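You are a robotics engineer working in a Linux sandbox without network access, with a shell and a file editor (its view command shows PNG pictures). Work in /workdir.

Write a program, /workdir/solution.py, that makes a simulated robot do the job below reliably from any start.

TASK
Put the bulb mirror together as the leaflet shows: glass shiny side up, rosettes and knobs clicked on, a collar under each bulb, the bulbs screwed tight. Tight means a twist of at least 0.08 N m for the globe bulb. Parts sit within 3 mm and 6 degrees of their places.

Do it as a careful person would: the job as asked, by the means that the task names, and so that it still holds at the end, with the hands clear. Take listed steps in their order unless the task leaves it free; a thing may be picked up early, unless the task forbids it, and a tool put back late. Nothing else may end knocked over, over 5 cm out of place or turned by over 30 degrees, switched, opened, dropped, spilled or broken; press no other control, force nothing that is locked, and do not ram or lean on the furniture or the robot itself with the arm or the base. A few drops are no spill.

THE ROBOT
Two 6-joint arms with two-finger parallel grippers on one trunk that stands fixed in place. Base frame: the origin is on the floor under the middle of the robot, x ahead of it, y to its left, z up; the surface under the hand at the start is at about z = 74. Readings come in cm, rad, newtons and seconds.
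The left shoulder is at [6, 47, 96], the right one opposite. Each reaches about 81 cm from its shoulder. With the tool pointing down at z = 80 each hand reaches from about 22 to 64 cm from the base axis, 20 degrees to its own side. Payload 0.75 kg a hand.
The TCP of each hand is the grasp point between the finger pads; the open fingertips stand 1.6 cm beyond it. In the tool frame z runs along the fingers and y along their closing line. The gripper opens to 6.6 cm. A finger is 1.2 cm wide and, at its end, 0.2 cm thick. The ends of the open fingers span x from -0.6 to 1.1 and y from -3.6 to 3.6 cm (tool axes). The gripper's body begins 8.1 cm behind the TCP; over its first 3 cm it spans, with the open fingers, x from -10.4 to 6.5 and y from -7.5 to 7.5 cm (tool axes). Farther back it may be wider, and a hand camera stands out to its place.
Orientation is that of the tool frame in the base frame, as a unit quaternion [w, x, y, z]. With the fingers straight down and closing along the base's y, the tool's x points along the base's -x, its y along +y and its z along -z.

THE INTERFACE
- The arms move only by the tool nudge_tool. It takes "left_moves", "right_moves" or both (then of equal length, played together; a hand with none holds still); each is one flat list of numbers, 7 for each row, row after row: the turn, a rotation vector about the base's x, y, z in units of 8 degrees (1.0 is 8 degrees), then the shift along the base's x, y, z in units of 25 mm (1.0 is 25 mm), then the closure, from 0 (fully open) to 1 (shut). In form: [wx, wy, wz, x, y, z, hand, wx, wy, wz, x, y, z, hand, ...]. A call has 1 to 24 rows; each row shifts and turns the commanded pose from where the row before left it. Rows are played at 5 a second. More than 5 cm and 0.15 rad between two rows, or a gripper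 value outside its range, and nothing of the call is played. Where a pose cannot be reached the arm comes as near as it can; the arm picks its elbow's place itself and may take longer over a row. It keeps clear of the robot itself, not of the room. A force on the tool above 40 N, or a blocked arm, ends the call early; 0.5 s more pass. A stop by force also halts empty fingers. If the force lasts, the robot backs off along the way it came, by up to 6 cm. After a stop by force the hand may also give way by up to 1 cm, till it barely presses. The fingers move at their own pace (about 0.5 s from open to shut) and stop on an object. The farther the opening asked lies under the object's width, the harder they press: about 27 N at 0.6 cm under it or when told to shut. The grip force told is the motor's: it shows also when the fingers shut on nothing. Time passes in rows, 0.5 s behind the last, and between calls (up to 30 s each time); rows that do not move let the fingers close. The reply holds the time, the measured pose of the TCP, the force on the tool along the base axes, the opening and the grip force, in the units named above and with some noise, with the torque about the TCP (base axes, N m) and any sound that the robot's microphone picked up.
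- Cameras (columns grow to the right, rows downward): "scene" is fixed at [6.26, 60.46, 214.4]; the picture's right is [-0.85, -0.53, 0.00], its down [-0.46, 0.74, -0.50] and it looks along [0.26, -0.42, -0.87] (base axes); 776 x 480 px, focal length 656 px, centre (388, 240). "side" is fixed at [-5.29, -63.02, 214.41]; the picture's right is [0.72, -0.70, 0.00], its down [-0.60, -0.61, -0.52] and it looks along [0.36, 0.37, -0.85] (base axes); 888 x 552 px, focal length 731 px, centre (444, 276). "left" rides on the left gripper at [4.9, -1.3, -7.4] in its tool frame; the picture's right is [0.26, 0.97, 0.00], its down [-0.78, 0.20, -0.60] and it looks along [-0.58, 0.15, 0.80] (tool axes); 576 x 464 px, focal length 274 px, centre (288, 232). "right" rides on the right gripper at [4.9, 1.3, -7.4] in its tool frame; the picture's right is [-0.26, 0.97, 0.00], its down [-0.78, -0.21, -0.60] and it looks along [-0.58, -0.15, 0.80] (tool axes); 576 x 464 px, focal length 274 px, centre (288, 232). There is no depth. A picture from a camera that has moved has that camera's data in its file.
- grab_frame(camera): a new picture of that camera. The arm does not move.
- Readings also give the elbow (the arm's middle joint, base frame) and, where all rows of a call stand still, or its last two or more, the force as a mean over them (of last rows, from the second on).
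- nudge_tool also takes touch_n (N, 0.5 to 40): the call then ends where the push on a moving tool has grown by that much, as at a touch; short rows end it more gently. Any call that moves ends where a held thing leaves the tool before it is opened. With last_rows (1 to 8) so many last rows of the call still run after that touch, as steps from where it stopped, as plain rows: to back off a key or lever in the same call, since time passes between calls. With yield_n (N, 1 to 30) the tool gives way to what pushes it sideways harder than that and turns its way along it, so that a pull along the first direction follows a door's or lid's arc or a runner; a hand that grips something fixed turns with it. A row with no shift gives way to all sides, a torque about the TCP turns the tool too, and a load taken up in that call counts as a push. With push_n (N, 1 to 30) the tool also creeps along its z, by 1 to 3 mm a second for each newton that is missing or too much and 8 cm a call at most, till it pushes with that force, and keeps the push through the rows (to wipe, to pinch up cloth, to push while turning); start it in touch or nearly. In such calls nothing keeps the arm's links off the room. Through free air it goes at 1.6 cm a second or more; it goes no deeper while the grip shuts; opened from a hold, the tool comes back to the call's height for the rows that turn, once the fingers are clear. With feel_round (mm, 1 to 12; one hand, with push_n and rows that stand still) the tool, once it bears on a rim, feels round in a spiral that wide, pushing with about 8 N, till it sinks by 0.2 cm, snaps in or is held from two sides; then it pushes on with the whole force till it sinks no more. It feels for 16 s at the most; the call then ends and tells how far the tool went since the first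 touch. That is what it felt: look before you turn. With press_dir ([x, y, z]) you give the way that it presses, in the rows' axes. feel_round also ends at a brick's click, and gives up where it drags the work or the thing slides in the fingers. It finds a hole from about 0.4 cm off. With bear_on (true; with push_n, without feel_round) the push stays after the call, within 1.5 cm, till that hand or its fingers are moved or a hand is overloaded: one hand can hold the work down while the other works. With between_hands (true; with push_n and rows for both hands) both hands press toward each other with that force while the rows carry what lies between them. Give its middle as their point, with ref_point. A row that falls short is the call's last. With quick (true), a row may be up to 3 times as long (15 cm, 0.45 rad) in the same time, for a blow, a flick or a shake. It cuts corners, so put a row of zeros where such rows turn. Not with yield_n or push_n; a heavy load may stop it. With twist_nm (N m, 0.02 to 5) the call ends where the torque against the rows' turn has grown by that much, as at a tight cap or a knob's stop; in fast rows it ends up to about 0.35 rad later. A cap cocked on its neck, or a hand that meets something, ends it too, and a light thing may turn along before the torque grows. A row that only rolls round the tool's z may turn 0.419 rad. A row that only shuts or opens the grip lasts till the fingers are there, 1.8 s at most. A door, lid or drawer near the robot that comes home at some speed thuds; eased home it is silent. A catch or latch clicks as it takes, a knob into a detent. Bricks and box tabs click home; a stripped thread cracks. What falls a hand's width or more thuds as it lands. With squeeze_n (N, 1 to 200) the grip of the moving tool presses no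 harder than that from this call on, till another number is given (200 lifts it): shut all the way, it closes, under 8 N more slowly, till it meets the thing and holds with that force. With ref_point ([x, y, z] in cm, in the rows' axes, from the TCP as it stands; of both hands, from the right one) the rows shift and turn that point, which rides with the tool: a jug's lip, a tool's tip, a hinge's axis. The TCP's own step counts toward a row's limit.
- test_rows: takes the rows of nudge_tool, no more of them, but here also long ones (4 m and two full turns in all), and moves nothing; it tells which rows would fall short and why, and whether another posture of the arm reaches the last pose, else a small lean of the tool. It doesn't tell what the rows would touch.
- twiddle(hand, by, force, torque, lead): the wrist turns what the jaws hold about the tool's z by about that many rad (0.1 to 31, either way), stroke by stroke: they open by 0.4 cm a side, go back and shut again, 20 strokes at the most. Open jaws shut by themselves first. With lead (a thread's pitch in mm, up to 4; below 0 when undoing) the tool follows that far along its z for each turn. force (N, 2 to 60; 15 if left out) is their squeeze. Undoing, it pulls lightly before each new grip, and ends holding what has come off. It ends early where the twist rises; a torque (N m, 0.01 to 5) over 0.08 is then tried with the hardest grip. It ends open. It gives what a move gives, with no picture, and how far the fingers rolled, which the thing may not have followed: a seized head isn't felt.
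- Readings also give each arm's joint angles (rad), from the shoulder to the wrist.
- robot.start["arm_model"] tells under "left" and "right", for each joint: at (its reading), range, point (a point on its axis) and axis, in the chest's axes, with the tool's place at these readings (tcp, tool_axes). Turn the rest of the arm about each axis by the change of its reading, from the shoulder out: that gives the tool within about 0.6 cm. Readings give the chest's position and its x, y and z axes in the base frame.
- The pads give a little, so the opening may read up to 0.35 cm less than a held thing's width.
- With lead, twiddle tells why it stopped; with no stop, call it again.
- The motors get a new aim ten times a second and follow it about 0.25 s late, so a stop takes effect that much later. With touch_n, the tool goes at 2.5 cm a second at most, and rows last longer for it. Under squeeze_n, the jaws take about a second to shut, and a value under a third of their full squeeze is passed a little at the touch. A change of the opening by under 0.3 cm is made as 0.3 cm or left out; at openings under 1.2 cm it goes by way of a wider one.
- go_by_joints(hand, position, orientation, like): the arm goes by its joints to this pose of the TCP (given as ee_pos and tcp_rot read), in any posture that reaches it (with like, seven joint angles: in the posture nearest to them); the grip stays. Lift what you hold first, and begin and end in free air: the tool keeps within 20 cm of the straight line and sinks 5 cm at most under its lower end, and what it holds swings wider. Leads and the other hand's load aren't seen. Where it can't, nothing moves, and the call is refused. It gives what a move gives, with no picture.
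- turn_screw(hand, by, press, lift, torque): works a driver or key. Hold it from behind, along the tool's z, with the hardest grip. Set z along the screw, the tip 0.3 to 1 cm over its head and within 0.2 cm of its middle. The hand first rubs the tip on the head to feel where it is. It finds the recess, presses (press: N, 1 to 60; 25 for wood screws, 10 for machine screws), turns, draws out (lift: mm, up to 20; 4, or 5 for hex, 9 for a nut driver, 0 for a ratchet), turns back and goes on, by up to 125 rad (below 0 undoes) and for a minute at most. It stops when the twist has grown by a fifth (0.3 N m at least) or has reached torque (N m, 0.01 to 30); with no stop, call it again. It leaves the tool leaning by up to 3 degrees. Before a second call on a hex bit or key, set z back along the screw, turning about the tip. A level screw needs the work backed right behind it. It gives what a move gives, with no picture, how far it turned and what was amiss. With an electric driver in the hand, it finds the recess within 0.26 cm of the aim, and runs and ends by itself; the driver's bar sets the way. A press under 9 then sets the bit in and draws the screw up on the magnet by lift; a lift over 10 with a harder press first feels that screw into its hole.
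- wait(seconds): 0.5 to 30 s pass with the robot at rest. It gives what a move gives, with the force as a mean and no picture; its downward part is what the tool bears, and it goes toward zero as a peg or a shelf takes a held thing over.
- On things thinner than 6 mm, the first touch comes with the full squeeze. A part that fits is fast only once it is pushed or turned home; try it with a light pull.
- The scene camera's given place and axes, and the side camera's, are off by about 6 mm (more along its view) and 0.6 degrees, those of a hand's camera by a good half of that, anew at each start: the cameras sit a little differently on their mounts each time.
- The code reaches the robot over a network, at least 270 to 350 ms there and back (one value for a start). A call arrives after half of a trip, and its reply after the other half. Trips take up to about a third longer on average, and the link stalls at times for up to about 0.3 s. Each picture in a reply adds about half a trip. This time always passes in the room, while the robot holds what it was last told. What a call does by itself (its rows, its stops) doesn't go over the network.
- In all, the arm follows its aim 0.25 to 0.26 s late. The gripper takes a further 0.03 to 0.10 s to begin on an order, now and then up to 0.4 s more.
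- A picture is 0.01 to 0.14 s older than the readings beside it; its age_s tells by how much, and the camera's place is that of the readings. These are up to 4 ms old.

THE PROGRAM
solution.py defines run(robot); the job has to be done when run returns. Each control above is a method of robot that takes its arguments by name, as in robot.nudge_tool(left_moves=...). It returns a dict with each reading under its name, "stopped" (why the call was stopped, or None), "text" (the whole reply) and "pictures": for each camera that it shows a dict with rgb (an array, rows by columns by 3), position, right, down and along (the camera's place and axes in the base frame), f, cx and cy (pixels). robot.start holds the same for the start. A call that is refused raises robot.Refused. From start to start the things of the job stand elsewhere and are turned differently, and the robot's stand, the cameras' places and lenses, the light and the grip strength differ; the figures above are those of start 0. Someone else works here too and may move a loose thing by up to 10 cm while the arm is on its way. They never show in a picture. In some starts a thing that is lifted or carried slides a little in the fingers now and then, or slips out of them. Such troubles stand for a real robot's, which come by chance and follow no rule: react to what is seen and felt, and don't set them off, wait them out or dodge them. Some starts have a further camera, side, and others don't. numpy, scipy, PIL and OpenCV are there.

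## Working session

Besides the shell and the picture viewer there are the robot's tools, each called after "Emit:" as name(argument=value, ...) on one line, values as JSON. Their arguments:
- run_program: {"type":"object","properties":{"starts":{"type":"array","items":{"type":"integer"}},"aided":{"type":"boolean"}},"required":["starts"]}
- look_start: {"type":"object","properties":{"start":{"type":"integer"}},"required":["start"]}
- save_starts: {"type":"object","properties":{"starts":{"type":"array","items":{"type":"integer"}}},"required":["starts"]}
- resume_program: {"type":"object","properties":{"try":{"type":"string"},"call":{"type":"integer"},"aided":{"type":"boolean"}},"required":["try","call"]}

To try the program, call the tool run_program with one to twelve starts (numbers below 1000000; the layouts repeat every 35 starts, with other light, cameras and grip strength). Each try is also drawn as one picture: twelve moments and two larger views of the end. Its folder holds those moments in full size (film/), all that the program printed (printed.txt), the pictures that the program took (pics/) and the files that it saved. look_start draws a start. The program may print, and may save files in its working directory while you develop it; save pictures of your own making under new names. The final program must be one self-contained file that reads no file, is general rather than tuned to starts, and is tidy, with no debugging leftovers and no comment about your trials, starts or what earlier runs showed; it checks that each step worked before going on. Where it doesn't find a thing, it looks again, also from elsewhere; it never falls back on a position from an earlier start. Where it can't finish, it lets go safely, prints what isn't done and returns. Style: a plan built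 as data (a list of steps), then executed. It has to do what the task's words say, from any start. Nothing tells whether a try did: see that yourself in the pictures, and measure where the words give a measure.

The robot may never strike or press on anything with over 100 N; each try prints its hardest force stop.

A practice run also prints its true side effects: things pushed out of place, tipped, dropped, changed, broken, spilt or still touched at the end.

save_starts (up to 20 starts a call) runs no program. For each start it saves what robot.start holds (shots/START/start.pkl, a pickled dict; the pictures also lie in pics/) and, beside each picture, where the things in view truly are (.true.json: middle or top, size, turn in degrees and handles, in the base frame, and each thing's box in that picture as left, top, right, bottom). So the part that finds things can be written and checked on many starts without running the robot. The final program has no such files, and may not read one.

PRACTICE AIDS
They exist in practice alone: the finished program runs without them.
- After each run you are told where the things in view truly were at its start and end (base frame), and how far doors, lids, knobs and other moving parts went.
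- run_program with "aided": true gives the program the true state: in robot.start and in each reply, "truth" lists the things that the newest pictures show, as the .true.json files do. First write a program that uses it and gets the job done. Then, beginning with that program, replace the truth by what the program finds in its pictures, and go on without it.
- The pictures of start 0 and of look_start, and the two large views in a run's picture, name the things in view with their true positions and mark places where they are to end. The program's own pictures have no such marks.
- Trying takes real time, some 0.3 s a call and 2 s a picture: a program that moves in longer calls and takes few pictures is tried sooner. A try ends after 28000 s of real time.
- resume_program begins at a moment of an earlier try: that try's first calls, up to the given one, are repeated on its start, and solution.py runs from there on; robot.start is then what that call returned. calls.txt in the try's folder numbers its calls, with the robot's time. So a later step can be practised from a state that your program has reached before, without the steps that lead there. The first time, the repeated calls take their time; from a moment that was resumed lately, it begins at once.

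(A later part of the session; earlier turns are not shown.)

```bash
cd /workdir/dev; cat build.py; cat src/a_base.py src/b_arm.py
```

```text
import sys,glob
parts=sorted(glob.glob('/workdir/dev/src/*.py'))
src=''.join(open(p).read() for p in parts)
open('/workdir/dev/core.py','w').write(src)
if len(sys.argv)>1 and sys.argv[1]!='final':
    src+="\n\nimport sys; sys.path.insert(0,'/workdir/dev')\nfrom lib0 import Log\nimport pickle, time\nnp.set_printoptions(precision=2,suppress=True,linewidth=170)\n"+''.join(open(f'/workdir/dev/{a}.py').read() for a in sys.argv[1:])
if len(sys.argv)>1: open('/workdir/solution.py','w').write(src)
"""Assembles the bulb mirror: glass, rosettes, collars, bulbs and knobs, in the leaflet's order.

Lengths are in cm and angles in rad unless a name says otherwise. Both arms and all cameras are
calibrated against the mirror's frame, whose shape is known, and every later picture of the frame
refines that calibration.
"""
import copy
import itertools
from collections import Counter
from contextlib import suppress
from dataclasses import dataclass
from functools import cache, partial

import cv2
import numpy as np
from scipy.spatial.transform import Rotation

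cv2.setNumThreads(1)
DEG = np.pi / 180
UP = np.array([0.0, 0.0, 1.0])


class Trouble(Exception):
    """A step did not work out; the message says how."""


# ---------------------------------------------------------------- geometry

def norm(v):
    return float(np.linalg.norm(v))


def unit(v):
    return np.asarray(v, float) / max(norm(v), 1e-9)


def rot(vector):
    return cv2.Rodrigues(np.asarray(vector, float))[0]


def rot_about(i, j, angles):
    """Rotations that turn axis i toward axis j, for one angle or an array of them."""
    R = np.zeros(np.shape(angles) + (3, 3))
    R[..., i, i] = R[..., j, j] = np.cos(angles)
    R[..., j, i] = np.sin(angles)
    R[..., i, j], R[..., 3 - i - j, 3 - i - j] = -R[..., j, i], 1
    return R


rot_x, rot_y, rot_z = partial(rot_about, 1, 2), partial(rot_about, 2, 0), partial(rot_about, 0, 1)


def turn_of(matrix):
    return Rotation.from_matrix(matrix).as_rotvec()


def angle_between(a, b):
    return float(np.arccos(np.clip(unit(a) @ unit(b), -1, 1)))


def wrap(a):
    return (a + np.pi) % (2 * np.pi) - np.pi


def ramp(values, nought, one):
    return np.clip((values - nought) / (one - nought), 0, 1)


def heading(v):
    return float(np.arctan2(v[1], v[0]))


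def level(azimuth):
    return np.array([np.cos(azimuth), np.sin(azimuth), 0.0])


def swing(start, end):
    """The smallest rotation that takes one direction to another."""
    cross = np.cross(start, end)
    return rot((unit(cross) if norm(cross) > 1e-9 else np.array([1.0, 0, 0])) * angle_between(start, end))


def tool_axes(azimuth, lean=0.0, roll=0.0):
    """Fingers pointing down, their tips swung out by lean toward azimuth, then rolled."""
    return rot_z(azimuth) @ rot_y(np.pi - lean) @ rot_z(roll)


class Pose:
    """A place p and a rotation R, or arrays of them."""

    def __init__(self, p=(0, 0, 0), R=np.eye(3)):
        self.p, self.R = np.array(p, float), np.array(R, float)

    def __matmul__(self, other):
        return Pose(self.p + (self.R @ other.p[..., None])[..., 0], self.R @ other.R)

    def __call__(self, points):
        return np.asarray(points) @ self.R.swapaxes(-1, -2) + (self.p[..., None, :] if self.p.ndim > 1 else self.p)

    def __getitem__(self, index):
        return Pose(self.p[index], self.R[index])

    def inverse(self):
        return Pose(-self.R.T @ self.p, self.R.T)

    def shifted(self, shift):
        return Pose(self.p + shift, self.R)

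    def moved(self, step):
        return Pose(self.p + step[:3], rot(step[3:]) @ self.R)

    def step_to(self, other):
        return np.concatenate([other.p - self.p, turn_of(other.R @ self.R.T)])


def pose_with(point, place, R):
    """The pose with this rotation that puts one of its own points at a place."""
    return Pose(place - R @ point, R)


def stacked(poses):
    return Pose([pose.p for pose in poses], [pose.R for pose in poses])


def ring(radius, z, centre=(0, 0), count=32):
    a = np.linspace(0, 2 * np.pi, count, endpoint=False)
    return np.column_stack([centre[0] + radius * np.cos(a), centre[1] + radius * np.sin(a), np.full(count, z)])


def lathe(profile, centre=(0, 0), count=32):
    return np.vstack([ring(radius, z, centre, count) for radius, z in profile])


def box(xs, ys, zs):
    return np.array(list(itertools.product(xs, ys, zs)), float)


# ---------------------------------------------------------------- the kit's measures

TABLE_Z = 74.0
MAT_Z, MAT_HALF = 74.8, (15.4, 10.35)
PLATE_Z = 77.22
PLATE_HALF = (14.5, 18.0)
SOCKET_Z, SOCKET_R = 79.4, 1.22
SOCKETS = [(u, v) for u in (11.0, 2.5, -6.0) for v in (14.8, -14.8)]
SEAT_Z, WALL_Z = 78.4, 78.8
GLASS_U, GLASS_HALF, GLASS_THICK, GLASS_RACK_Z = 2.5, 9.5, 0.4, 76.6
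CORNERS = [(1, 1), (1, -1), (-1, 1), (-1, -1)]
PIN_OFFSET = 10.1
PINS = [(GLASS_U + a * PIN_OFFSET, b * PIN_OFFSET) for a, b in CORNERS]
SHAFTS = [(-12.0, 4.5), (-12.0, -4.5)]

RACK_RAILS = [box((-7.6, 7.6), (y - 1, y + 1), (MAT_Z, GLASS_RACK_Z)) for y in (-4.75, 4.75)]
GLOBE_Z, GLOBE_R, THREAD_PITCH = 5.45, 2.25, .3
LYING_TILT = 71 * DEG
GLOBE_PROFILE = [(GLOBE_R * np.cos(a), GLOBE_Z + GLOBE_R * np.sin(a)) for a in np.linspace(-90, 90, 17) * DEG]
ROSETTE_PROFILE = [(1.5, 0), (1.5, .9), (1.4, 1.09), (1.15, 1.25), (.7, 1.38), (.1, 1.44)]
KNOB_PROFILE = [(1.4, 0), (1.4, 1.76), (1.26, 1.9)]


class Kind:
    """A turned part: convex pieces given as (radius, height) profiles, and the shade in which it stands out.

    Its rim is an edge that shows inside its outline. The pads take it at grip_z over its base,
    with the fingertips no lower than tip_z.
    """

    def __init__(self, name, shade, pieces, middle, rim=None, grip_z=0.0, tip_z=0.0):
        self.name, self.shade, self.grip_z, self.tip_z = name, shade, grip_z, tip_z
        self.solids = [lathe(piece) for piece in pieces]
        self.radius, self.height = np.vstack(pieces).max(0)
        self.rim = ring(*rim, count=48) if rim else np.zeros((0, 3))
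        self.middle = np.array([0, 0, middle])
        self.ball = self.radius if pieces[0] is GLOBE_PROFILE else (self.radius + np.hypot(self.radius, middle)) / 2


BULB = Kind("bulb", "white", [GLOBE_PROFILE, [(.69, 2.15), (1.69, 4.1)], [(.25, 0), (.68, .58), (.68, 2.15)]], GLOBE_Z)
GLOBE = Kind("globe", "white", [GLOBE_PROFILE], GLOBE_Z)
COLLAR = Kind("collar", "gold", [[(2.1, 0), (2.1, 2.2)]], 1.1, (2.1, 2.2), 1.35, .4)
ROSETTE = Kind("rosette", "gold", [ROSETTE_PROFILE], .65, (1.5, .9), .55, .15)
WHITE_KNOB = Kind("white knob", "white", [KNOB_PROFILE], .95, KNOB_PROFILE[-1], 1.1, .45)
ORANGE_KNOB = Kind("orange knob", "orange", [KNOB_PROFILE], .95, KNOB_PROFILE[-1], 1.1, .45)
SOCKET = Kind("socket", "white", [[(SOCKET_R, 0), (SOCKET_R, SOCKET_Z - PLATE_Z)]], 1.1, None, 1.3, .6)
STAND = Kind("stand", "brown", [[(1.38, 0), (1.38, 1.8)]], .9, (1.38, 1.8))


@dataclass(frozen=True)
class Slot:
    """A place on the frame for a part, whose base first touches there at the height top and is home at home.

    The part may be let go as far as slack over its home; one that clicks has to be pushed there.
    """
    kind: Kind
    at: tuple
    top: float
    home: float
    slack: float = .2
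    clicks: bool = True

    def pose(self, frame):
        return Pose(frame((*self.at, self.home)))


ROSETTE_SLOTS = [Slot(ROSETTE, at, 79.6, WALL_Z) for at in PINS]
COLLAR_SLOTS = [Slot(COLLAR, at, SOCKET_Z, PLATE_Z, .8, False) for at in SOCKETS]
BULB_SLOTS = [Slot(BULB, at, SOCKET_Z, 78.35, .4, False) for at in SOCKETS]
KNOB_SLOTS = [Slot(WHITE_KNOB, SHAFTS[0], 78.3, PLATE_Z), Slot(ORANGE_KNOB, SHAFTS[1], 78.3, PLATE_Z)]
ALL_SLOTS = ROSETTE_SLOTS + COLLAR_SLOTS + BULB_SLOTS + KNOB_SLOTS
TIGHT_Z = 77.45


@dataclass(eq=False)
class Part:
    """A part at a pose; match tells how well the pictures bear that out."""
    kind: Kind
    pose: Pose
    match: float = 1.0

    @property
    def centre(self):
        return self.pose(self.kind.middle)

    @property
    def axis(self):
        return self.pose.R[:, 2]

    @property
    def solids(self):
        return [self.pose(solid) for solid in self.kind.solids]

    def seen_from(self, pose):
        """The same part in the frame in which its own frame has this pose."""
        return Part(self.kind, pose @ self.pose, self.match)


def part_at(kind, centre, axis=UP):
    return Part(kind, Pose(centre - unit(axis) * kind.middle[2], swing(UP, axis)))

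# ---------------------------------------------------------------- the arms

JOINTS = [0, 1, 3, 4, 5, 6]
ELBOW_CRANK = 0.1974
STRETCHED = np.array([0, 1.15, .6, 0, .5, 0])
OPENING = 6.6
SLACK = np.array([4.6, 3.0, 5.5, 2.5, 2.5, 4.0]) / 1000
SLACK_PER_NM = np.array([0.0, 1.3, 0.0, 0.0, 0.0, 0.0]) / 1000
STICKING = np.array([2.5, 4.0, 6.0, 5.0, 6.0, 5.0]) / 1000
GIVE_PER_NM = np.array([12.0, 4.0, 5.0, 12.0, 6.0, 20.0]) / 1000
SAG_PER_NM = np.array([0.0, 2.6, 2.7, 0.0, 4.0, 0.0]) / 1000


class Arm:
    """Kinematics and motion of one arm. Joint angles are those of a right arm; a left one is mirrored."""

    def __init__(self, robot, name):
        self.robot, self.name = robot, name
        model = robot.start["arm_model"][name]
        points = np.array(model["point"])
        self.side = 1 if name == "left" else -1
        self.mirror = np.array([-self.side, 1, 1, -self.side, 1, -self.side])
        self.shoulder = points[1] + robot.start["chest position"]
        self.upper, self.fore = norm(points[3] - points[1]), norm(points[5] - points[3])
        self.hand = norm(np.array(model["tcp"]) - points[5])
        self.limits = np.array(model["range"])[JOINTS]
        self.errors = np.zeros(21)
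        self.closure = 0.0
        self.astray = False
        self.heard = ""
        self.load = None
        self.read(robot.start)
        self.command = self.joints.copy()
        self.bias = -self.sag(self.joints)

    def read(self, reply):
        quaternion = np.roll(reply[self.name + "_tcp_rot"], -1)
        self.reading = Pose(reply[self.name + "_ee_pos"], Rotation.from_quat(quaternion).as_matrix())
        self.joints = np.array(reply[self.name + "_joint angles"])[JOINTS] * self.mirror
        for _ in range(2):
            miss = self.forward(self.joints).step_to(self.reading) / [.02, .02, .02, .001, .001, .001]
            rate = self.jacobian(self.joints) / np.array([.02, .02, .02, .001, .001, .001])[:, None]
            self.joints = self.joints + np.linalg.solve(rate.T @ rate + np.eye(6) / .003 ** 2, rate.T @ miss)
        self.width = reply[self.name + "_width"]
        self.twist = reply[self.name + "_moment"][2]

    def links(self, q):
        """Elbow, wrist, the forearm's axes and the tool's axes at these joint angles."""
        waist = rot_z(q[0])
        elbow = self.shoulder + waist @ rot_y(q[1] + ELBOW_CRANK)[:, 2] * self.upper
        forearm = waist @ rot_y(q[1] + q[2]) @ rot_z(q[3])
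        return elbow, elbow + forearm[:, 2] * self.fore, forearm, forearm @ rot_y(q[4]) @ rot_z(q[5])

    def forward(self, q):
        _, wrist, _, R = self.links(q)
        return Pose(wrist + R[:, 2] * self.hand, R)

    def jacobian(self, q):
        elbow, wrist, forearm, R = self.links(q)
        across = rot_z(q[0])[:, 1]
        axes = np.array([UP, across, across, forearm[:, 2], forearm[:, 1], R[:, 2]])
        levers = wrist + R[:, 2] * self.hand - np.array([self.shoulder, self.shoulder, elbow, wrist, wrist, wrist])
        return np.vstack([np.cross(axes, levers).T, axes.T])

    def inverse(self, pose):
        """Joint angles for a pose or an array of poses, with the wrist bent forward; nan where out of reach."""
        x, y, z = np.moveaxis(pose.p - pose.R[..., 2] * self.hand - self.shoulder, -1, 0)
        cosine = (x * x + y * y + z * z - self.upper ** 2 - self.fore ** 2) / (2 * self.upper * self.fore)
        bend, waist = np.arccos(np.where(abs(cosine) < 1, cosine, np.nan)), np.arctan2(y, x)
        pitch = np.arctan2(np.hypot(x, y), z) - np.arctan2(self.fore * np.sin(bend), self.upper + self.fore * cosine)
        M = (rot_z(waist) @ rot_y(pitch + bend)).swapaxes(-1, -2) @ pose.R
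        return np.stack([waist, pitch - ELBOW_CRANK, bend + ELBOW_CRANK, np.arctan2(M[..., 1, 2], M[..., 0, 2]),
                         np.arccos(np.clip(M[..., 2, 2], -1, 1)), np.arctan2(M[..., 2, 1], -M[..., 2, 0])], -1)

    def strain(self, poses):
        """How awkward each of these poses is for the arm; infinite where it is out of the question."""
        q = self.inverse(self.base_error(self.errors).inverse() @ poses)
        readings = q - self.joint_errors(STRETCHED, self.errors)
        rooms = np.minimum(readings - self.limits[:, 0], self.limits[:, 1] - readings)
        shares = np.array([ramp(q[..., 2] - ELBOW_CRANK, .75, .25), ramp(q[..., 4], .6, .12),
                           ramp(rooms[..., 1], .15, .02), ramp(rooms[..., 2:].min(-1), .5, .13)])
        cost = np.tensordot([4, 6, 3, 3], shares ** 2, 1) + .2 * q[..., 3] ** 2 + .08 * q[..., 5] ** 2
        return np.where(np.all(shares < 1, axis=0), cost, np.inf)

    def weight_torques(self, q):
        """What the arm's own weight puts on its joints, in N m."""
        elbow, wrist, forearm, R = self.links(q)
        out = level(q[0])
        masses = np.array([(self.shoulder + elbow) / 2, (elbow + wrist) / 2, wrist + R[:, 2] * 7])
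        hand_arm = np.cross(masses[2] - wrist, -UP)
        return 0.088 * np.array([0, (masses - self.shoulder).sum(0) @ out, (masses[1:] - elbow).sum(0) @ out,
                                 hand_arm @ forearm[:, 2], hand_arm @ forearm[:, 1], 0])

    def sag(self, q):
        return -SAG_PER_NM * self.weight_torques(q)

    def slack(self, q):
        """How far each joint trails its command for its friction."""
        return SLACK + SLACK_PER_NM * abs(self.weight_torques(q))

    @property
    def tension(self):
        return self.command - self.joints - self.sag(self.joints) - self.bias

    def joint_errors(self, q, errors):
        return errors[:6] + np.array([0, errors[6], errors[7], errors[8], errors[8], 0]) * self.weight_torques(q)

    def base_error(self, errors):
        R = rot(errors[12:15])
        return Pose(self.shoulder + errors[9:12] - R @ self.shoulder, R)

    def true_pose(self, q, errors=None):
        """Where the tool really is when the motors read q."""
        errors = self.errors if errors is None else errors
        return self.base_error(errors) @ self.forward(q + self.joint_errors(q, errors))

    @property
    def pose(self):
        return self.true_pose(self.joints)

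    def postures(self, pose):
        """All motor readings at which the tool really has this pose."""
        q = self.inverse(self.base_error(self.errors).inverse() @ pose)
        flipped = np.array([*q[:3], wrap(q[3] + np.pi), -q[4], wrap(q[5] + np.pi)])
        found = [q - self.joint_errors(q, self.errors) for q in (q, flipped) if q[2] > ELBOW_CRANK + .12]
        return [q for q in found if np.all(q > self.limits[:, 0]) and np.all(q < self.limits[:, 1])]

    def solve(self, pose, near=None):
        """The posture nearest to the given one, or else the one with the wrist bent forward; None if there is none."""
        return min(self.postures(pose), default=None,
                   key=lambda q: -q[4] if near is None else abs(q - near)[3:] @ (2, 1, .5))

    def rows(self, commands):
        """The rows that take the commanded pose through these joint commands."""
        poses = [self.forward(q) for q in (self.command, *commands)]
        steps = [a.step_to(b) for a, b in zip(poses, poses[1:])]
        return np.array([[*(step[3:] / (8 * DEG)), *(step[:3] / 2.5), self.closure] for step in steps])

    def resync(self):
        """After the robot has moved the commanded pose by itself, takes it to be where the arm rests."""
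        self.command = self.joints + self.sag(self.joints)
        self.bias, self.astray = np.zeros(6), True

    def commands_for(self, path):
        """Joint commands for a dense list of joint angles, allowing for sag and friction, and the slack they end with."""
        commands, anchor, slack = [self.command], self.joints, np.zeros(6)
        for q in path:
            moving = abs(q - anchor) > .0004
            slack = np.where(moving, np.sign(q - anchor) * self.slack(q), slack)
            anchor = np.where(moving, q, anchor)
            command = q + self.sag(q) + self.bias + slack
            command[2] = max(command[2], ELBOW_CRANK + .08)
            commands.append(np.clip(command, self.limits[:, 0] + .005, self.limits[:, 1] - .005))
        return np.array(commands), slack

    def clock(self, commands, speed):
        """How many rows have passed at each of these commands."""
        poses = [self.forward(c) for c in commands]
        steps = np.array([a.step_to(b) for a, b in zip(poses, poses[1:])])
        cost = np.max([np.linalg.norm(steps[:, :3], axis=1) / min(4.5, speed / 5),
                       np.linalg.norm(steps[:, 3:], axis=1) / min(.125, speed / 60),
                       abs(np.diff(commands, axis=0)).max(1) / .25], axis=0)
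        return np.concatenate([[0], np.cumsum(cost + 1e-6)])

    def learn_bias(self, slack):
        """Puts down to the model what a joint's tension differs from its slack, or exceeds what it can stick at."""
        tension, most = self.tension, self.slack(self.joints) + STICKING
        self.bias = self.bias + np.where(slack, .6 * (tension - slack), tension - np.clip(tension, -most, most))

    def follow(self, path, speed=20.0, **options):
        return follow({self: path}, speed, **options)

    def line(self, start, end, near):
        """Joint angles along the straight way between two poses, or None if the arm cannot keep to it."""
        step = start.step_to(end)
        count = int(max(norm(step[:3]) / 1.5, norm(step[3:]) / .08)) + 1
        path = []
        for share in np.arange(1, count + 1) / count:
            q = self.solve(start.moved(step * share), near)
            if q is None or abs(q - near).max() > .7:
                return None
            path.append(q)
            near = q
        return path

    def chain(self, poses, q):
        """Joint angles from q along straight ways through these poses, or None."""
        path = [q]
        for start, end in zip(poses, poses[1:]):
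            piece = self.line(start, end, path[-1])
            if piece is None:
                return None
            path += piece
        return path

    def move(self, *poses, speed=20.0, **options):
        path = self.chain([self.pose, *poses], self.joints)
        if path is None:
            raise Trouble(f"the {self.name} arm cannot reach {np.round(poses[-1].p)}")
        return self.follow(path[1:], speed, **options)

    def sweep(self, q, speed=20.0, **options):
        return self.follow(blend(self.joints, q), speed, **options)

    def point_rates(self, point, q):
        """How a point of the tool's frame moves with each joint."""
        rates = self.jacobian(q)
        return rates[:3] + np.cross(rates[3:].T, self.true_pose(q).R @ point).T

    def creeping(self, point, target):
        """Joint angles that take a point of the tool's frame to a target nearby, by the three joints that do it most finely."""
        q, path, start = self.joints.copy(), [], self.pose(point)
        for goal in np.linspace(start, target, int(norm(target - start) / .2) + 3)[1:]:
            q[:3] += np.linalg.solve(self.point_rates(point, q)[:, :3], goal - self.true_pose(q)(point))
            path.append(q.copy())

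    def creep(self, point, target, speed=4.0, **options):
        return self.follow(self.creeping(point, target), speed, **options)

    def hover(self, point, place, gap):
        """Brings a point of the tool's frame about a gap over a place to which a dip will take it."""
        for _ in range(7):
            rates = self.point_rates(point, self.joints)[:, :3]
            turns = np.linalg.solve(rates, place + rates[:, 1] * gap / rates[2, 1] - self.pose(point))
            miss, sinking = rates[:, ::2] @ turns[::2], rates[2, 1] * turns[1]
            turns[1] *= not -.5 < sinking < .25
            if not turns[1] and norm((miss - rates[:, 1] * miss[2] / rates[2, 1])) < .11:
                break
            self.follow(blend(self.joints, self.joints + np.pad(turns, (0, 3))), 5)

    def dip(self, point, z):
        """Lowers or lifts a point of the tool's frame with the shoulder alone, so that it does not slide where it is stopped."""
        turn = (z - self.pose(point)[2]) / self.point_rates(point, self.joints)[2, 1]
        return self.follow(blend(self.joints, self.joints + np.eye(6)[1] * turn), 4, loaded=True)

    def lean_on(self, point, force):
        """Adds this much force (N) at a point of the tool's frame to what the tool presses with."""
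        change = GIVE_PER_NM * (self.point_rates(point, self.joints).T @ force) / 100
        rows = self.rows([self.command + change * share for share in (.5, 1)])
        self.command = self.command + change
        return play({self: rows})

    def relax(self):
        """Stops pressing, without moving."""
        command = self.joints + self.sag(self.joints) + self.bias
        rows = self.rows([(self.command + command) / 2, command])
        self.command = command
        return play({self: rows})

    def aim(self, point, target, within=.15, tries=2):
        """Creeps until a point of the tool's frame is at a target, more closely across than up and down."""
        for _ in range(tries):
            if norm((self.pose(point) - target) * (1, 1, .4)) < within:
                break
            self.creep(point, target)

    def jump(self, q):
        """Goes to these joint angles by the robot's own way through free air, if it finds one."""
        command = q + self.sag(q)
        pose, like = self.forward(command), np.zeros(7)
        like[JOINTS] = command * self.mirror
        turn = np.roll(Rotation.from_matrix(pose.R).as_quat(), 1)
        with suppress(self.robot.Refused):
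            self.read(self.robot.go_by_joints(hand=self.name, position=pose.p.tolist(), orientation=turn.tolist(),
                                              like=like.tolist()))
            self.command, self.bias, self.astray = command, np.zeros(6), False

    def grip(self, width, squeeze=None):
        self.closure = float(np.clip(1 - width / OPENING, 0, 1))
        options = {} if squeeze is None else {"squeeze_n": squeeze}
        return play({self: self.rows([self.command] * (1 if squeeze is None else 3))}, **options)


def blend(start, end):
    """Joint angles in even steps between two postures."""
    return list(np.linspace(start, end, int(abs(end - start).max() / .05) + 2)[1:])


def play(rows, **options):
    """Plays rows on one arm or on both together and returns the last reply; a stop is a Trouble."""
    arms = list(rows)
    for first in range(0, len(rows[arms[0]]), 24):
        moves = {arm.name + "_moves": rows[arm][first:first + 24].ravel().tolist() for arm in arms}
        reply = arms[0].robot.nudge_tool(**moves, **options)
        for arm in arms:
            arm.read(reply)
            arm.heard += reply.get("heard", "")
            if reply["stopped"] or "out of reach" in reply["text"]:
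                arm.resync()
        if reply["stopped"]:
            raise Trouble(reply["stopped"])
    return reply


def follow(paths, speed, loaded=False, **options):
    """Takes one arm, or both in step, along dense lists of joint angles."""
    plans = {arm: arm.commands_for(path) for arm, path in paths.items()}
    clocks = {arm: arm.clock(plan[0], speed) for arm, plan in plans.items()}
    needed = max(clock[-1] for clock in clocks.values())
    shares = np.ones(int(np.ceil(needed)) + (2 if needed > 2.5 else 0))
    if len(shares) > 3:
        shares[[0, -2, -1]] = .55, .7, .3
    shares = np.cumsum(shares) / shares.sum()
    rows = {arm: arm.rows(np.column_stack([np.interp(shares * clock[-1], clock, joint) for joint in plans[arm][0].T]))
            for arm, clock in clocks.items()}
    for arm, plan in plans.items():
        arm.command = plan[0][-1]
    reply = play(rows, **options)
    for arm, (_, slack) in plans.items():
        if not loaded:
            arm.learn_bias(slack)
    return reply
```

```bash
cd /workdir/dev; cat src/c_vision.py src/c_vision2.py
```

```text
# ---------------------------------------------------------------- pictures and outlines

FINGER = np.array([(.83, 0, 1.6), (-.14, 0, 1.6), (.83, .2, 1.6), (-.14, .2, 1.6), (1.68, 2.0, -2.5),
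                   (1.9, .4, -3.7), (-2.5, .67, -5.0), (-2.5, 2.0, -5.0)])
FINGER_ROOT = box((-2.6, 3.0), (.4, 3.3), (-4.0, -6.6))


def finger_solids(width):
    """Both fingers as convex solids in the tool's frame."""
    return [(shape + (0, width / 2, 0)) * (1, side, 1) for side in (1, -1) for shape in (FINGER, FINGER_ROOT)]


def disc(radius):
    reach = np.arange(-int(radius + .01), int(radius + .01) + 1)
    return (np.hypot(*np.meshgrid(reach, reach)) < radius + .3).astype(np.uint8)


class View:
    """A picture, with the pose of the camera that took it (x right, y down, z along)."""

    def __init__(self, picture):
        self.rgb = np.asarray(picture["rgb"])
        self.height, self.width = self.rgb.shape[:2]
        self.f, self.centre = picture["f"], np.array([picture["cx"], picture["cy"]]) - .5
        axes = np.column_stack([picture["right"], picture["down"], picture["along"]])
        self.told = Pose(picture["position"], Rotation.from_matrix(axes).as_matrix())
        self.pose = self.told
        self.tool = None
        self.hidden = np.zeros((self.height, self.width), bool)
        self.colour = cv2.GaussianBlur(self.rgb.astype(np.float32), (0, 0), .7)
        red, green, blue = cv2.split(self.colour)
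        yellow, warm = (green - blue) / (green + blue + 12), (red - green) / (red + green + 12)
        redness = warm / np.maximum(yellow, .05)
        gleam = ramp(green, 215, 245) * ramp(yellow, .03, .07)
        self.rich = 400 * np.maximum(yellow, .5 * gleam - .1)
        gold = 160 * np.maximum(ramp(yellow, .17, .36), gleam) * ramp(redness, .62, .42)
        shades = {"white": self.colour.min(2) * ramp(yellow, .16, .06) * ramp(warm, .16, .06),
                  "gold": gold,
                  "brass": gold * green / 160,
                  "orange": 160 * ramp(yellow, .16, .32) * ramp(redness, .24, .36),
                  "wood": 160 * ramp(yellow, .04, .1) * ramp(warm, .03, .08),
                  "brown": 160 * ramp(warm, .06, .18) * ramp(redness, .45, .65)}
        self.shades = {name: cv2.convertScaleAbs(shade) for name, shade in shades.items()}

    def project(self, points, pose=None):
        """Pixels and depths of points."""
        pose = pose or self.pose
        local = (np.asarray(points) - pose.p) @ pose.R
        return local[..., :2] / np.maximum(local[..., 2:], .3) * self.f + self.centre, local[..., 2]

    def paint(self, canvas, points, value=1, pose=None):
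        pixels, depth = self.project(points, pose)
        if depth.max() > 1:
            hull = cv2.convexHull(np.clip(pixels, -4000, 4000).astype(np.float32))
            cv2.fillConvexPoly(canvas, (hull * 8).round().astype(np.int32), value, shift=3)

    def mask(self, solids, margin):
        """The pixels that these solids cover."""
        canvas = np.zeros((self.height, self.width), np.uint8)
        for solid in solids:
            self.paint(canvas, solid)
        return cv2.dilate(canvas, disc(margin)) > 0

    def hide(self, solids, margin=4):
        """Marks what these solids cover as not to be used."""
        self.hidden = self.hidden | self.mask(solids, margin)

    def without(self, solids, margin=3):
        """The same picture, less what these solids cover."""
        view = copy.copy(self)
        view.hide(solids, margin)
        return view

    def usable(self, pixels, border=3):
        inside = np.all((pixels > border) & (pixels < np.array([self.width, self.height]) - 1 - border), axis=-1)
        at = np.where(inside[..., None], pixels, 0).round().astype(int)
        return inside & ~self.hidden[at[..., 1], at[..., 0]]

    def sample(self, image, pixels):
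        shape = pixels.shape[:-1]
        flat = (pixels if pixels.ndim == 3 else pixels.reshape(1, -1, 2)).astype(np.float32)
        values = cv2.remap(image, flat[..., 0], flat[..., 1], cv2.INTER_LINEAR, borderMode=cv2.BORDER_REPLICATE)
        return values.reshape(shape + image.shape[2:]).astype(np.float32)

    def from_above(self, image, z, xs, ys):
        """The picture spread over a level grid: rows follow xs and columns ys."""
        grid = np.stack([*np.meshgrid(xs, ys, indexing="ij"), np.full((len(xs), len(ys)), z)], -1)
        pixels, depth = self.project(grid)
        return self.sample(image, pixels), self.usable(pixels) & (depth > 1)


def outline(view, camera, solids, holes=(), step=3.0):
    """Points along the outline of a union of convex solids and of holes: place, pixel and normal to the dark side."""
    hulls = []
    for index, solid in enumerate([*solids, *holes]):
        pixels, depth = view.project(solid, camera)
        if depth.min() > 2 and np.all(pixels.max(0) > 0) and np.all(pixels.min(0) < (view.width, view.height)):
            order = cv2.convexHull(pixels.astype(np.float32), returnPoints=False)[:, 0]
            corners = pixels[order]
            sides = np.roll(corners, -1, 0) - corners
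            lengths = np.linalg.norm(sides, axis=1) + 1e-6
            normals = np.column_stack([sides[:, 1], -sides[:, 0]]) / lengths[:, None]
            hulls.append((index >= len(solids), solid[order], depth[order], corners, lengths, normals))
    found = [np.zeros((0, 7))]
    for hull in hulls:
        is_hole, points, depth, corners, lengths, normals = hull
        marks = np.concatenate([[0], np.cumsum(lengths)])
        along = np.arange(min(step, marks[-1]) / 2, marks[-1], min(step, marks[-1] / 12))
        i = np.searchsorted(marks, along) - 1
        j, share = (i + 1) % len(points), (along - marks[i]) / lengths[i]
        pixels = corners[i] + (corners[j] - corners[i]) * share[:, None]
        share = share * depth[i] / (share * depth[i] + (1 - share) * depth[j])
        keep = view.usable(pixels)
        for other in hulls:
            near = np.all(other[3].min(0) < corners.max(0) + 2) and np.all(other[3].max(0) > corners.min(0) - 2)
            if near and other is not hull and not is_hole and not other[0]:
                keep &= ((pixels + 2 * normals[i]) @ other[5].T - (other[3] * other[5]).sum(1)).max(1) > 0
        found.append(np.column_stack([points[i] + (points[j] - points[i]) * share[:, None], pixels,
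                                      normals[i] * (-1 if is_hole else 1)])[keep])
    found = np.vstack(found)
    return found[:, :3], found[:, 3:5], found[:, 5:]


def find_edges(view, image, pixels, normals, reach, cap=None):
    """How far along each normal the image falls most steeply, and by how much; cap limits it above its outer end."""
    steps = np.arange(-reach - 1.5, reach + 1.51, .5)
    profile = view.sample(image, pixels[:, None] + normals[:, None] * steps[:, None])
    if cap:
        profile = np.minimum(profile, profile[:, -1:] + cap)
    fall, steps = profile[:, :-4] - profile[:, 4:], steps[2:-2]
    if fall.ndim == 3:
        fall = np.linalg.norm(fall, axis=2)
    best = (fall * np.exp(-.5 * (steps / reach) ** 2)).argmax(1).clip(1, len(steps) - 2)
    a, b, c = (fall[np.arange(len(best)), best + k] for k in (-1, 0, 1))
    return steps[best] + .5 * np.clip((a - c) / (2 * (a - 2 * b + c) - 1e-6), -1, 1), b


def pixel_rates(view, camera, points, normals):
    """How far each pixel moves along its normal when its point moves, per cm along the base axes."""
    local = (points - camera.p) @ camera.R
    rates = np.column_stack([normals, -(normals * local[:, :2]).sum(1) / local[:, 2]]) * view.f / local[:, 2:]
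    return rates @ camera.R.T


@dataclass
class Fit:
    step: np.ndarray
    information: np.ndarray
    share: float
    count: int


def fit_pose(edges, spread, reaches, step=None, contrast=12.0, pixels_per_reach=1.0):
    """Finds the step (shift and turn) that brings a model onto the edges in pictures.

    edges(step, reach) gives, for points on the model's outline, their rates of moving with the step,
    how far off the edge lies, its strength and perhaps how much it counts in the share of edges that are found.
    spread is the covariance of the step beforehand.
    """
    step = np.zeros(len(spread)) if step is None else step
    prior = np.linalg.inv(spread)
    for reach in reaches:
        rates, offsets, strength, *counts = edges(step, reach)
        strong = strength > contrast
        if strong.sum() < 8:
            return Fit(step, np.zeros_like(prior), 0.0, 0)
        rates, offsets = rates[strong], offsets[strong]
        change, scale = np.zeros(len(step)), max(.45, reach * pixels_per_reach / 5)
        for width in (3 * scale, 2 * scale, scale, scale, scale):
            weights = 1 / (1 + ((offsets - rates @ change) / width) ** 2) / (1.5 * scale) ** 2
            information = rates.T @ (rates * weights[:, None])
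            change = np.linalg.solve(information + prior, rates.T @ (weights * offsets) - prior @ step)
        step = step + change
    good, counts = abs(offsets - rates @ change) < 1.0, counts[0] if counts else np.ones(len(strong))
    return Fit(step, information, counts[strong][good].sum() / counts.sum(), int(good.sum()))


def camera_edges(view, image, camera, model):
    """The edges function for moving a camera; model(camera) gives the outline that it should see."""
    def edges(step, reach):
        moved = camera.moved(step)
        points, pixels, normals = model(moved)
        if not len(points):
            return np.zeros((0, 6)), np.zeros(0), np.zeros(0)
        rates = -pixel_rates(view, moved, points, normals)
        return np.hstack([rates, np.cross(points - moved.p, rates)]), *find_edges(view, image, pixels, normals, reach)
    return edges


@dataclass
class Marks:
    """Solids and holes in the frame's axes that stand out in one shade of a picture, and how loosely they sit."""
    view: View
    shade: str
    solids: list
    holes: list = ()
    play: float = 0.0

    def outline(self, camera):
        return outline(self.view, camera, self.solids, self.holes)

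    def edges(self, camera, step, reach):
        rates, offsets, strength = camera_edges(self.view, self.view.shades[self.shade], camera, self.outline)(step, reach)
        loose = np.hypot(1, self.play * np.linalg.norm(rates[:, :3], axis=1))
        return rates / loose[:, None], offsets / loose, strength


def joined(functions):
    """One edges function out of several."""
    return lambda step, reach: [np.concatenate(column) for column in zip(*(edges(step, reach) for edges in functions))]


def slide_marks(marks, camera, spread):
    """Tries a camera along the three ways in which it is least sure; gives the best step and how fine that is in pixels."""
    outlines = [[column[::2] for column in some.outline(camera)] for some in marks]
    points = np.repeat(np.vstack([points for points, _, _ in outlines]), 2, 0)
    rates = -pixel_rates(marks[0].view, camera, points, np.tile(np.eye(2), (len(points) // 2, 1)))
    rates, root = np.hstack([rates, np.cross(points - camera.p, rates)]), np.linalg.cholesky(spread)
    _, sizes, ways = np.linalg.svd(rates @ root / np.sqrt(len(points) / 2), full_matrices=False)
    pitch = max(1.5, sizes[0] / 4)
    grids = [np.arange(-count, count + 1) * pitch / size for size in sizes[:3] for count in [int(3.5 * size / pitch)]]
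    amounts = np.stack(np.meshgrid(*grids), -1).reshape(-1, 3)
    amounts = amounts[np.linalg.norm(amounts, axis=1) < 3.6]
    steps = amounts @ ways[:3] @ root.T
    shifts, scores = (steps @ rates.T).reshape(len(steps), -1, 2), -.01 * len(points) / 2 * (amounts ** 2).sum(1)
    for some, (_, pixels, normals) in zip(marks, outlines):
        at, shifts = pixels + shifts[:, :len(pixels)], shifts[:, len(pixels):]
        if len(pixels):
            image = cv2.GaussianBlur(some.view.shades[some.shade], (0, 0), pitch / 2)
            inner, outer = (some.view.sample(image, at + normals * out * pitch) for out in (-1, 1))
            scores += np.clip((inner - outer) / 50, -.5, 1).sum(1)
    return steps[scores.argmax()], pitch


def frame_solids():
    """The frame's white sockets, their holes and its seats, in the frame's own axes."""
    sockets = [lathe([(SOCKET_R, PLATE_Z), (SOCKET_R, SOCKET_Z)], at) for at in SOCKETS]
    holes = [ring(.7, SOCKET_Z - .14, at) for at in SOCKETS]
    whole, wall = (7.3, 10.52), (9.64, 10.52)
    blocks = [box(whole, whole, (PLATE_Z, SEAT_Z)), box(wall, whole, (SEAT_Z, WALL_Z)), box(whole, wall, (SEAT_Z, WALL_Z))]
    seats = [[block * (a, b, 1) + (GLASS_U, 0, 0) for block in blocks] for a, b in CORNERS]
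    return sockets, holes, seats


SOCKET_SOLIDS, SOCKET_HOLES, SEAT_SOLIDS = frame_solids()
FRAME_MARKS = [[socket] for socket in SOCKET_SOLIDS] + SEAT_SOLIDS


def band_pass(image, fine, coarse):
    return cv2.GaussianBlur(image, (0, 0), fine) - cv2.GaussianBlur(image, (0, 0), coarse)


def find_frame(view):
    """The likeliest x, y and turn of the frame in a picture, best first, by its pattern of sockets and seats."""
    cell = .3
    xs, ys = np.arange(10, 90, cell), np.arange(-55, 55, cell)
    top, seen = view.from_above(view.colour.min(2), SEAT_Z, xs, ys)
    spots = cv2.morphologyEx(top, cv2.MORPH_TOPHAT, disc(2.7 / cell))
    spots = (ramp(spots, 15, 70) * seen).astype(np.float32)
    us, vs = np.arange(-16, 16, cell), np.arange(-20, 20, cell)
    grid = np.stack(np.meshgrid(us, vs, indexing="ij"), -1)
    found = []
    for turn in np.arange(-20, 21, 2) * DEG:
        local = grid @ rot_z(turn)[:2, :2]
        u, v = local[..., 0], abs(local[..., 1])
        marks = (abs(abs(u - GLASS_U) - 8.9) < 1.7) & (abs(v - 8.9) < 1.7)
        for at in SOCKETS[::2]:
            marks |= np.hypot(u - at[0], v - at[1]) < 1.4
        plate = (abs(u) < PLATE_HALF[0] - 1) & (v < PLATE_HALF[1] - 1)
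        pattern = cv2.GaussianBlur(((marks - .2) * plate).astype(np.float32), (0, 0), 1.5)
        scores = cv2.matchTemplate(spots, pattern, cv2.TM_CCORR)
        peaks = np.argwhere(scores >= cv2.dilate(scores, np.ones((25, 25))))
        found += [(scores[i, j], np.array([xs[i] - us[0], ys[j] - vs[0], turn])) for i, j in peaks]
    places = []
    for _, place in sorted(found, key=lambda entry: -entry[0]):
        if len(places) < 3 and all(norm(place[:2] - other[:2]) > 4 for other in places):
            places.append(place)
    return places


def catch_frame(view, camera, spread, reach):
    """A first step for a camera (in the frame's axes) whose pose is only roughly known."""
    shades = band_pass(view.colour.min(2), 1.5, 7) * ~view.hidden
    margin = int(reach) + 40
    shades = np.pad(shades, margin)
    points, choices = [], []
    for solids in FRAME_MARKS:
        point = np.vstack(solids).mean(0)
        pixel, depth = view.project(point, camera)
        if depth < 5 or not view.usable(pixel):
            continue
        canvas = np.zeros((view.height, view.width), np.float32)
        for solid in solids:
            view.paint(canvas, solid, 1.0, camera)
        x, y = pixel.round().astype(int) + margin
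< truncated lines 297-366 >
... view in views:
        pixels, depth = view.project(centres)
        seen = view.usable(pixels) & (depth > 5) & (depth < 45)
        if not seen.any():
            continue
        offset = (pixels[seen] - view.centre) / view.f
        slant = np.sqrt(1 + (offset ** 2).sum(1))[:, None, None]
        around = np.column_stack([np.cos(angles), np.sin(angles)])[None]
        spokes = (around + offset[:, None] * (around * offset[:, None]).sum(2, keepdims=True) / (1 + slant)) \
            * (kind.ball * view.f / depth[seen])[:, None, None]
        inner, outer = (pixels[seen, None] + spokes * share for share in (.72, 1.3))
        usable = view.usable(inner) & view.usable(outer)
        fall = view.sample(view.shades[kind.shade], inner) - view.sample(view.shades[kind.shade], outer)
        total[seen] += (np.clip(fall / 70, -.5, 1) * usable).mean(1)
        weight[seen] += usable.mean(1)
    return total / weight


def near_rim(view, part):
    """The stretch of a part's top rim that runs across it in the picture: places, pixels and normals."""
    points = part.pose(part.kind.rim)
    pixels = view.project(points)[0]
    along = np.roll(pixels, -1, 0) - np.roll(pixels, 1, 0)
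    normals = np.column_stack([along[:, 1], -along[:, 0]]) / (np.linalg.norm(along, axis=1, keepdims=True) + 1e-6)
    feet = part.pose(part.kind.rim * (1, 1, 0))
    facing = ((feet - part.pose.p) * (view.pose.p - feet)).sum(1) > 0
    keep = facing & (abs(((view.project(feet)[0] - pixels) * normals).sum(1)) > 2.5) & view.usable(pixels)
    return points[keep], pixels[keep], normals[keep]


def part_edges(view, part, slide, reach, by_shade):
    """Points on a part's outline and rim, their normals, how far off their edges lie, and how strong those are.

    With by_shade only edges at which the part's shade ends count; without, any change of colour does at close reach.
    """
    span = max(1.5, reach * view.f / view.project(part.centre)[1])
    points, pixels, normals = outline(view, view.pose, part.solids)
    if not len(points):
        return points, normals, *np.zeros((3, 0))
    pixels = pixels + normals * slide[2] + slide[:2]
    image = view.shades["white"] if part.kind.shade == "white" else view.rich
    offsets, strength = find_edges(view, image, pixels, normals, span, cap=90)
    if reach < .2:
        offsets += find_edges(view, view.colour, pixels + normals * offsets[:, None], normals, 1)[0]
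    if reach < .4 and not by_shade:
        offsets, strength = np.where(strength > PART_CONTRAST, (offsets, strength),
                                     find_edges(view, view.colour, pixels, normals, span))
    found = [(points, normals, np.ones(len(points)), offsets, strength)]
    if reach < .4 and len(part.kind.rim):
        points, pixels, normals = near_rim(view, part)
        if len(points):
            found.append((points, normals, np.zeros(len(points)),
                          *find_edges(view, view.colour, pixels + slide[:2], normals, span)))
    return [np.concatenate(column) for column in zip(*found)]


def fit_part(views, guess, shift=.6, tilt=.3, reaches=(.55, .3, .2, .12, .08), spread=None, wobble=.1, by_shade=True):
    """Fits a part to the pictures, each of which may be off by about wobble. Reaches are in cm."""
    views = [view for view in views if in_sight(view, guess.centre)]
    start = Pose(guess.centre, guess.pose.R)
    scales = [view.f / view.project(guess.centre)[1] for view in views]
    slides = [spread for scale in scales for spread in (wobble * scale, wobble * scale, .4)]
    covariance = np.diag(np.array([shift] * 3 + [tilt] * 3 + slides) ** 2)
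    if spread is not None:
        covariance[:6, :6] = spread

    def part_after(step):
        pose = start.moved(step[:6])
        return part_at(guess.kind, pose.p, pose.R[:, 2])

    def edges(step, reach):
        part, found = part_after(step), [(np.zeros((0, len(step))), np.zeros(0), np.zeros(0), np.zeros(0))]
        for i, view in enumerate(views):
            points, normals, outer, offsets, strength = part_edges(view, part, step[6 + 3 * i:9 + 3 * i], reach, by_shade)
            rates, own = pixel_rates(view, view.pose, points, normals), np.zeros((len(points), 3 * len(views)))
            own[:, 3 * i:3 * i + 3] = np.column_stack([normals, outer])
            telling = np.where((points - part.centre) @ part.axis < -.8 * GLOBE_R, 2.5, 1)
            found.append((np.hstack([rates, np.cross(points - part.centre, rates), own]), offsets, strength, telling))
        return [np.concatenate(column) for column in zip(*found)]

    fit = fit_pose(edges, covariance, reaches, contrast=PART_CONTRAST, pixels_per_reach=np.mean(scales or [1]))
    part = part_after(fit.step)
    part.match = fit.share * min(1, fit.count / 25) * (min(1, filling(views, part) / .6) if by_shade else 1)
    return part


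def in_sight(view, point):
    pixel, depth = view.project(point)
    return 3 < depth < 50 and np.all(pixel > 0) and np.all(pixel < (view.width, view.height))


def filling(views, part):
    """The share of the part's inside that has its shade in the pictures."""
    points, values = part.pose(ring(.8 * part.kind.radius, part.kind.middle[2] * (1 if part.kind in (BULB, GLOBE) else 1.7))), []
    for view in views:
        pixels = view.project(points)[0]
        values += list(view.sample(view.shades[part.kind.shade], pixels)[view.usable(pixels)])
    return float(np.mean(ramp(np.array(values), 60, 130))) if values else 0.0


def bulb_axes(views, centre):
    """The likeliest axes of a lying bulb whose globe is here."""
    tilts = [t for t in np.arange(55, 116, 10) * DEG if centre[2] - GLOBE_Z * np.cos(t) > TABLE_Z - .3]
    azimuths = np.arange(0, 360, 8) * DEG
    axes = np.array([[level(a) * np.sin(t) + UP * np.cos(t) for a in azimuths] for t in tilts or [np.pi / 2]])
    necks = centre - axes[:, :, None] * np.array([2.6, 3.0, 3.4, 4.0, 4.6])[:, None]
    score = np.zeros(axes.shape[:2])
    for view in (view for view in views if in_sight(view, centre)):
        rays = necks - view.pose.p
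        beside = np.cross(rays, axes[:, :, None])
        beside *= np.array([2.2, 1.9, 1.6, 1.3, 1.3])[:, None] / np.linalg.norm(beside, axis=-1, keepdims=True)
        clear = np.linalg.norm(np.cross(rays, centre - view.pose.p), axis=-1) / np.linalg.norm(rays, axis=-1) > GLOBE_R
        middle, *sides = (view.project(points.reshape(-1, 5, 3))[0] for points in (necks, necks + beside, necks - beside))
        shade = view.shades["white"]
        inside = view.sample(shade, middle)
        fall = np.minimum(inside - sum(view.sample(shade, side) for side in sides) / 2 - 20, inside - (140, 140, 130, 105, 95))
        score += (np.clip(fall / 50, -1, 1) * view.usable(middle) * clear.reshape(-1, 5)).sum(1).reshape(score.shape)
    best = score.max(0)
    peaks = [i for i in np.argsort(-best) if best[i] >= best[np.arange(i - 3, i + 4) % len(best)].max()]
    return [axes[score[:, i].argmax(), i] for i in peaks[:3] if best[i] >= best.max() - 3]


def neck_evidence(view, centre, axes):
    """How well a near picture shows a bulb's neck along each of these axes: its thread's grooves and its sides."""
    side = np.cross(centre - view.pose.p, axes)
    side /= np.linalg.norm(side, axis=1, keepdims=True) + 1e-9
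    front = np.cross(side, axes)

    def colours(heights, radii, azimuths):
        heights, radii, azimuths = (np.reshape(a, (-1, 1)) for a in np.broadcast_arrays(heights, radii, azimuths))
        points = centre + (heights - GLOBE_Z) * axes[:, None] \
            + radii * (np.cos(azimuths) * front[:, None] + np.sin(azimuths) * side[:, None])
        rays, to_globe, pixels = points - view.pose.p, centre - view.pose.p, view.project(points)[0]
        lengths = np.linalg.norm(rays, axis=-1)
        covered = (rays @ to_globe / lengths > np.sqrt(to_globe @ to_globe - GLOBE_R ** 2)) & (lengths > norm(to_globe) - 1)
        return view.sample(view.colour, pixels), view.usable(pixels) & ~covered

    evidence, across = np.zeros(len(axes)), np.array([-45, -22, 0, 22, 45]) * DEG
    for height, half, weight in ((2.06, .22, 3), *((.85 + .277 * k, .14, .5) for k in range(4))):
        (dark, seen), (lower, _), (upper, _) = (colours(height + step, .68, across) for step in (0, -half, half))
        depth = 1 - dark.sum(2) / (np.minimum(lower.sum(2), upper.sum(2)) + 1)
        evidence += weight * ((np.tanh(np.maximum(depth, -.1) / .3) - .1) * seen).mean(1)
    heights, radii = np.array([(.8, .68), (1.1, .68), (1.4, .68), (1.7, .68), (2.5, .89), (2.9, 1.1), (3.3, 1.31)]).T
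    (inner, seen), (outer, _) = (colours(heights, radii + step, [[-90 * DEG], [90 * DEG]]) for step in (-.07, .07))
    return evidence + 2.5 * ((np.tanh(np.linalg.norm(inner - outer, axis=2) / 70) - .25) * seen).mean(1)


def resting_heights(frame, points):
    """For these places, the height of what a part would lie on, and that of an upright bulb's globe."""
    local = frame.inverse()(points)[..., :2]
    on_frame, on_glass = np.all(abs(local) < PLATE_HALF, -1), np.all(abs(local - (GLASS_U, 0)) < GLASS_HALF + 1, -1)
    return np.select([on_glass, on_frame], [WALL_Z, PLATE_Z], MAT_Z - .15), np.where(on_frame, BULB_SLOTS[0].home, MAT_Z) + GLOBE_Z


def settle_on(views, kind, centre, frame):
    """The best fit of a part near this centre."""
    if kind is not BULB:
        fits = [fit_part(views, part_at(kind, centre), tilt=.02 if kind is STAND else .25)]
        if kind is not STAND and .3 < fits[0].match < .95:
            fits += [fit_part(views, part_at(kind, fits[0].centre, UP + level(a * DEG) * .45), tilt=.25) for a in range(0, 360, 90)]
        return max(fits, key=lambda part: part.match - .06 * (part is not fits[0]))
    globe = fit_part(views, part_at(GLOBE, centre), shift=1.0, tilt=.01, reaches=(.6, .3))
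    upright = globe.centre[2] > resting_heights(frame, globe.centre)[1] - 1.4
    return max((fit_part(views, part_at(kind, globe.centre, axis), shift=.3, tilt=.02 if upright else .2)
                for axis in ([UP] if upright else bulb_axes(views, globe.centre))), key=lambda part: part.match)


def find_parts(views, kind, frame, low, high, most=8):
    """The parts of a kind that the pictures show between two corners on the table, best match first."""
    cell = .4
    grid = np.stack(np.meshgrid(np.arange(low[0], high[0], cell), np.arange(low[1], high[1], cell), indexing="ij"), -1) @ np.eye(2, 3)
    floor, upright = resting_heights(frame, grid)
    peaks = []
    for heights in (floor + GLOBE_R, upright) if kind is BULB else (floor + kind.middle[2],):
        centres = grid + UP * heights[..., None]
        votes = np.vstack([roundness(views, kind, rows.reshape(-1, 3)).reshape(rows.shape[:2])
                           for rows in np.array_split(centres, len(centres) // 60 + 1)]).astype(np.float32)
        tops = (votes >= cv2.dilate(votes, np.ones((7, 7)))) & (votes > .22)
        peaks += zip(votes[tops], centres[tops])
    parts = []
    for _, centre in sorted(peaks, key=lambda peak: -peak[0])[:2 * most + 2]:
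        if all(norm(centre - part.centre) > kind.radius for part in parts if part.match > .6):
            parts.append(settle_on(views, kind, centre, frame))
    return distinct([part for part in parts if part.match > .3])


def distinct(parts):
    """Of parts that would overlap, keeps the one that matches best."""
    kept = []
    for part in sorted(parts, key=lambda part: -part.match):
        if all(norm(part.centre - other.centre) > .7 * (part.kind.radius + other.kind.radius) for other in kept):
            kept.append(part)
    return kept


def glass_edges(view, pose):
    """Points along the edges of the glass that face the camera, with their pixels and normals; pose is at its middle."""
    along = np.arange(-GLASS_HALF + .6, GLASS_HALF - .5, .45)
    camera, points, ways = pose.inverse()(view.pose.p), [], []
    for quarter, face in itertools.product(range(4), (1, -1)):
        out, way = level(quarter * np.pi / 2), level((quarter + 1) * np.pi / 2)
        if camera @ out > GLASS_HALF + 2 or camera[2] * face > 0:
            points.append(out * GLASS_HALF + UP * face * GLASS_THICK / 2 + way * along[:, None])
            ways.append(np.tile(way, (len(along), 1)))
    points, ways = pose(np.vstack(points)), np.vstack(ways) @ pose.R.T
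    (pixels, depth), ahead = view.project(points), view.project(points + .1 * ways)[0]
    normals = (ahead - pixels)[:, ::-1] * (1, -1) / (np.linalg.norm(ahead - pixels, axis=1, keepdims=True) + 1e-9)
    keep = view.usable(pixels) & (depth > 5)
    return points[keep], pixels[keep], normals[keep]


def fit_glass(views, guesses, spread, reaches=(6, 4, 2.5, 1.5, 1.5)):
    """The pose of the glass's middle that best fits the pictures, and the share of its edges found there."""
    def fitted(guess):
        def edges(step, reach):
            pose, found = guess.moved(step), [(np.zeros((0, 6)), np.zeros(0), np.zeros(0))]
            for view in views:
                points, pixels, normals = glass_edges(view, pose)
                if len(points):
                    rates = pixel_rates(view, view.pose, points, normals)
                    found.append((np.hstack([rates, np.cross(points - pose.p, rates)]),
                                  *find_edges(view, view.colour, pixels, normals, reach)))
            return [np.concatenate(column) for column in zip(*found)]
        fit = fit_pose(edges, np.diag(np.array(spread) ** 2), reaches, contrast=14)
        return guess.moved(fit.step), fit.share * min(1, fit.count / 80)
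    return max(map(fitted, guesses), key=lambda result: result[1])


def find_glass(views, low, high, z):
    """Poses at which a level glass with its top at this height would best fit the edges in the pictures."""
    cell = .2
    xs, ys = np.arange(low[0], high[0], cell), np.arange(low[1], high[1], cell)
    total, weight = np.zeros((2, len(xs), len(ys)), np.float32), np.full((len(xs), len(ys)), .7, np.float32)
    for view in views:
        top, seen = view.from_above(view.colour, z, xs, ys)
        for axis in (0, 1):
            total[axis] += np.clip(np.linalg.norm(np.gradient(top, axis=axis), axis=2) / 15, 0, 1) * seen
        weight += seen
    slopes = [cv2.GaussianBlur(part / weight, (0, 0), .8) for part in total]
    grid = np.stack(np.meshgrid(*[np.arange(-13.6, 13.7, cell)] * 2, indexing="ij"), -1)
    found = []
    for turn in np.arange(-45, 45, 1.5) * DEG:
        local = abs(grid @ rot_z(turn)[:2, :2])
        sides = [(np.exp(-((local[..., i] - GLASS_HALF) / .25) ** 2) * (local[..., 1 - i] < GLASS_HALF)).astype(np.float32) for i in (0, 1)]
        scores = sum(cv2.matchTemplate(slope, side, cv2.TM_CCORR) for slope, side in zip(slopes, sides))
        i, j = np.unravel_index(scores.argmax(), scores.shape)
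        found.append((scores[i, j], Pose((xs[i] + 13.6, ys[j] + 13.6, z - GLASS_THICK / 2), rot_z(turn))))
    return [pose for _, pose in sorted(found, key=lambda entry: -entry[0])[:3]]
```

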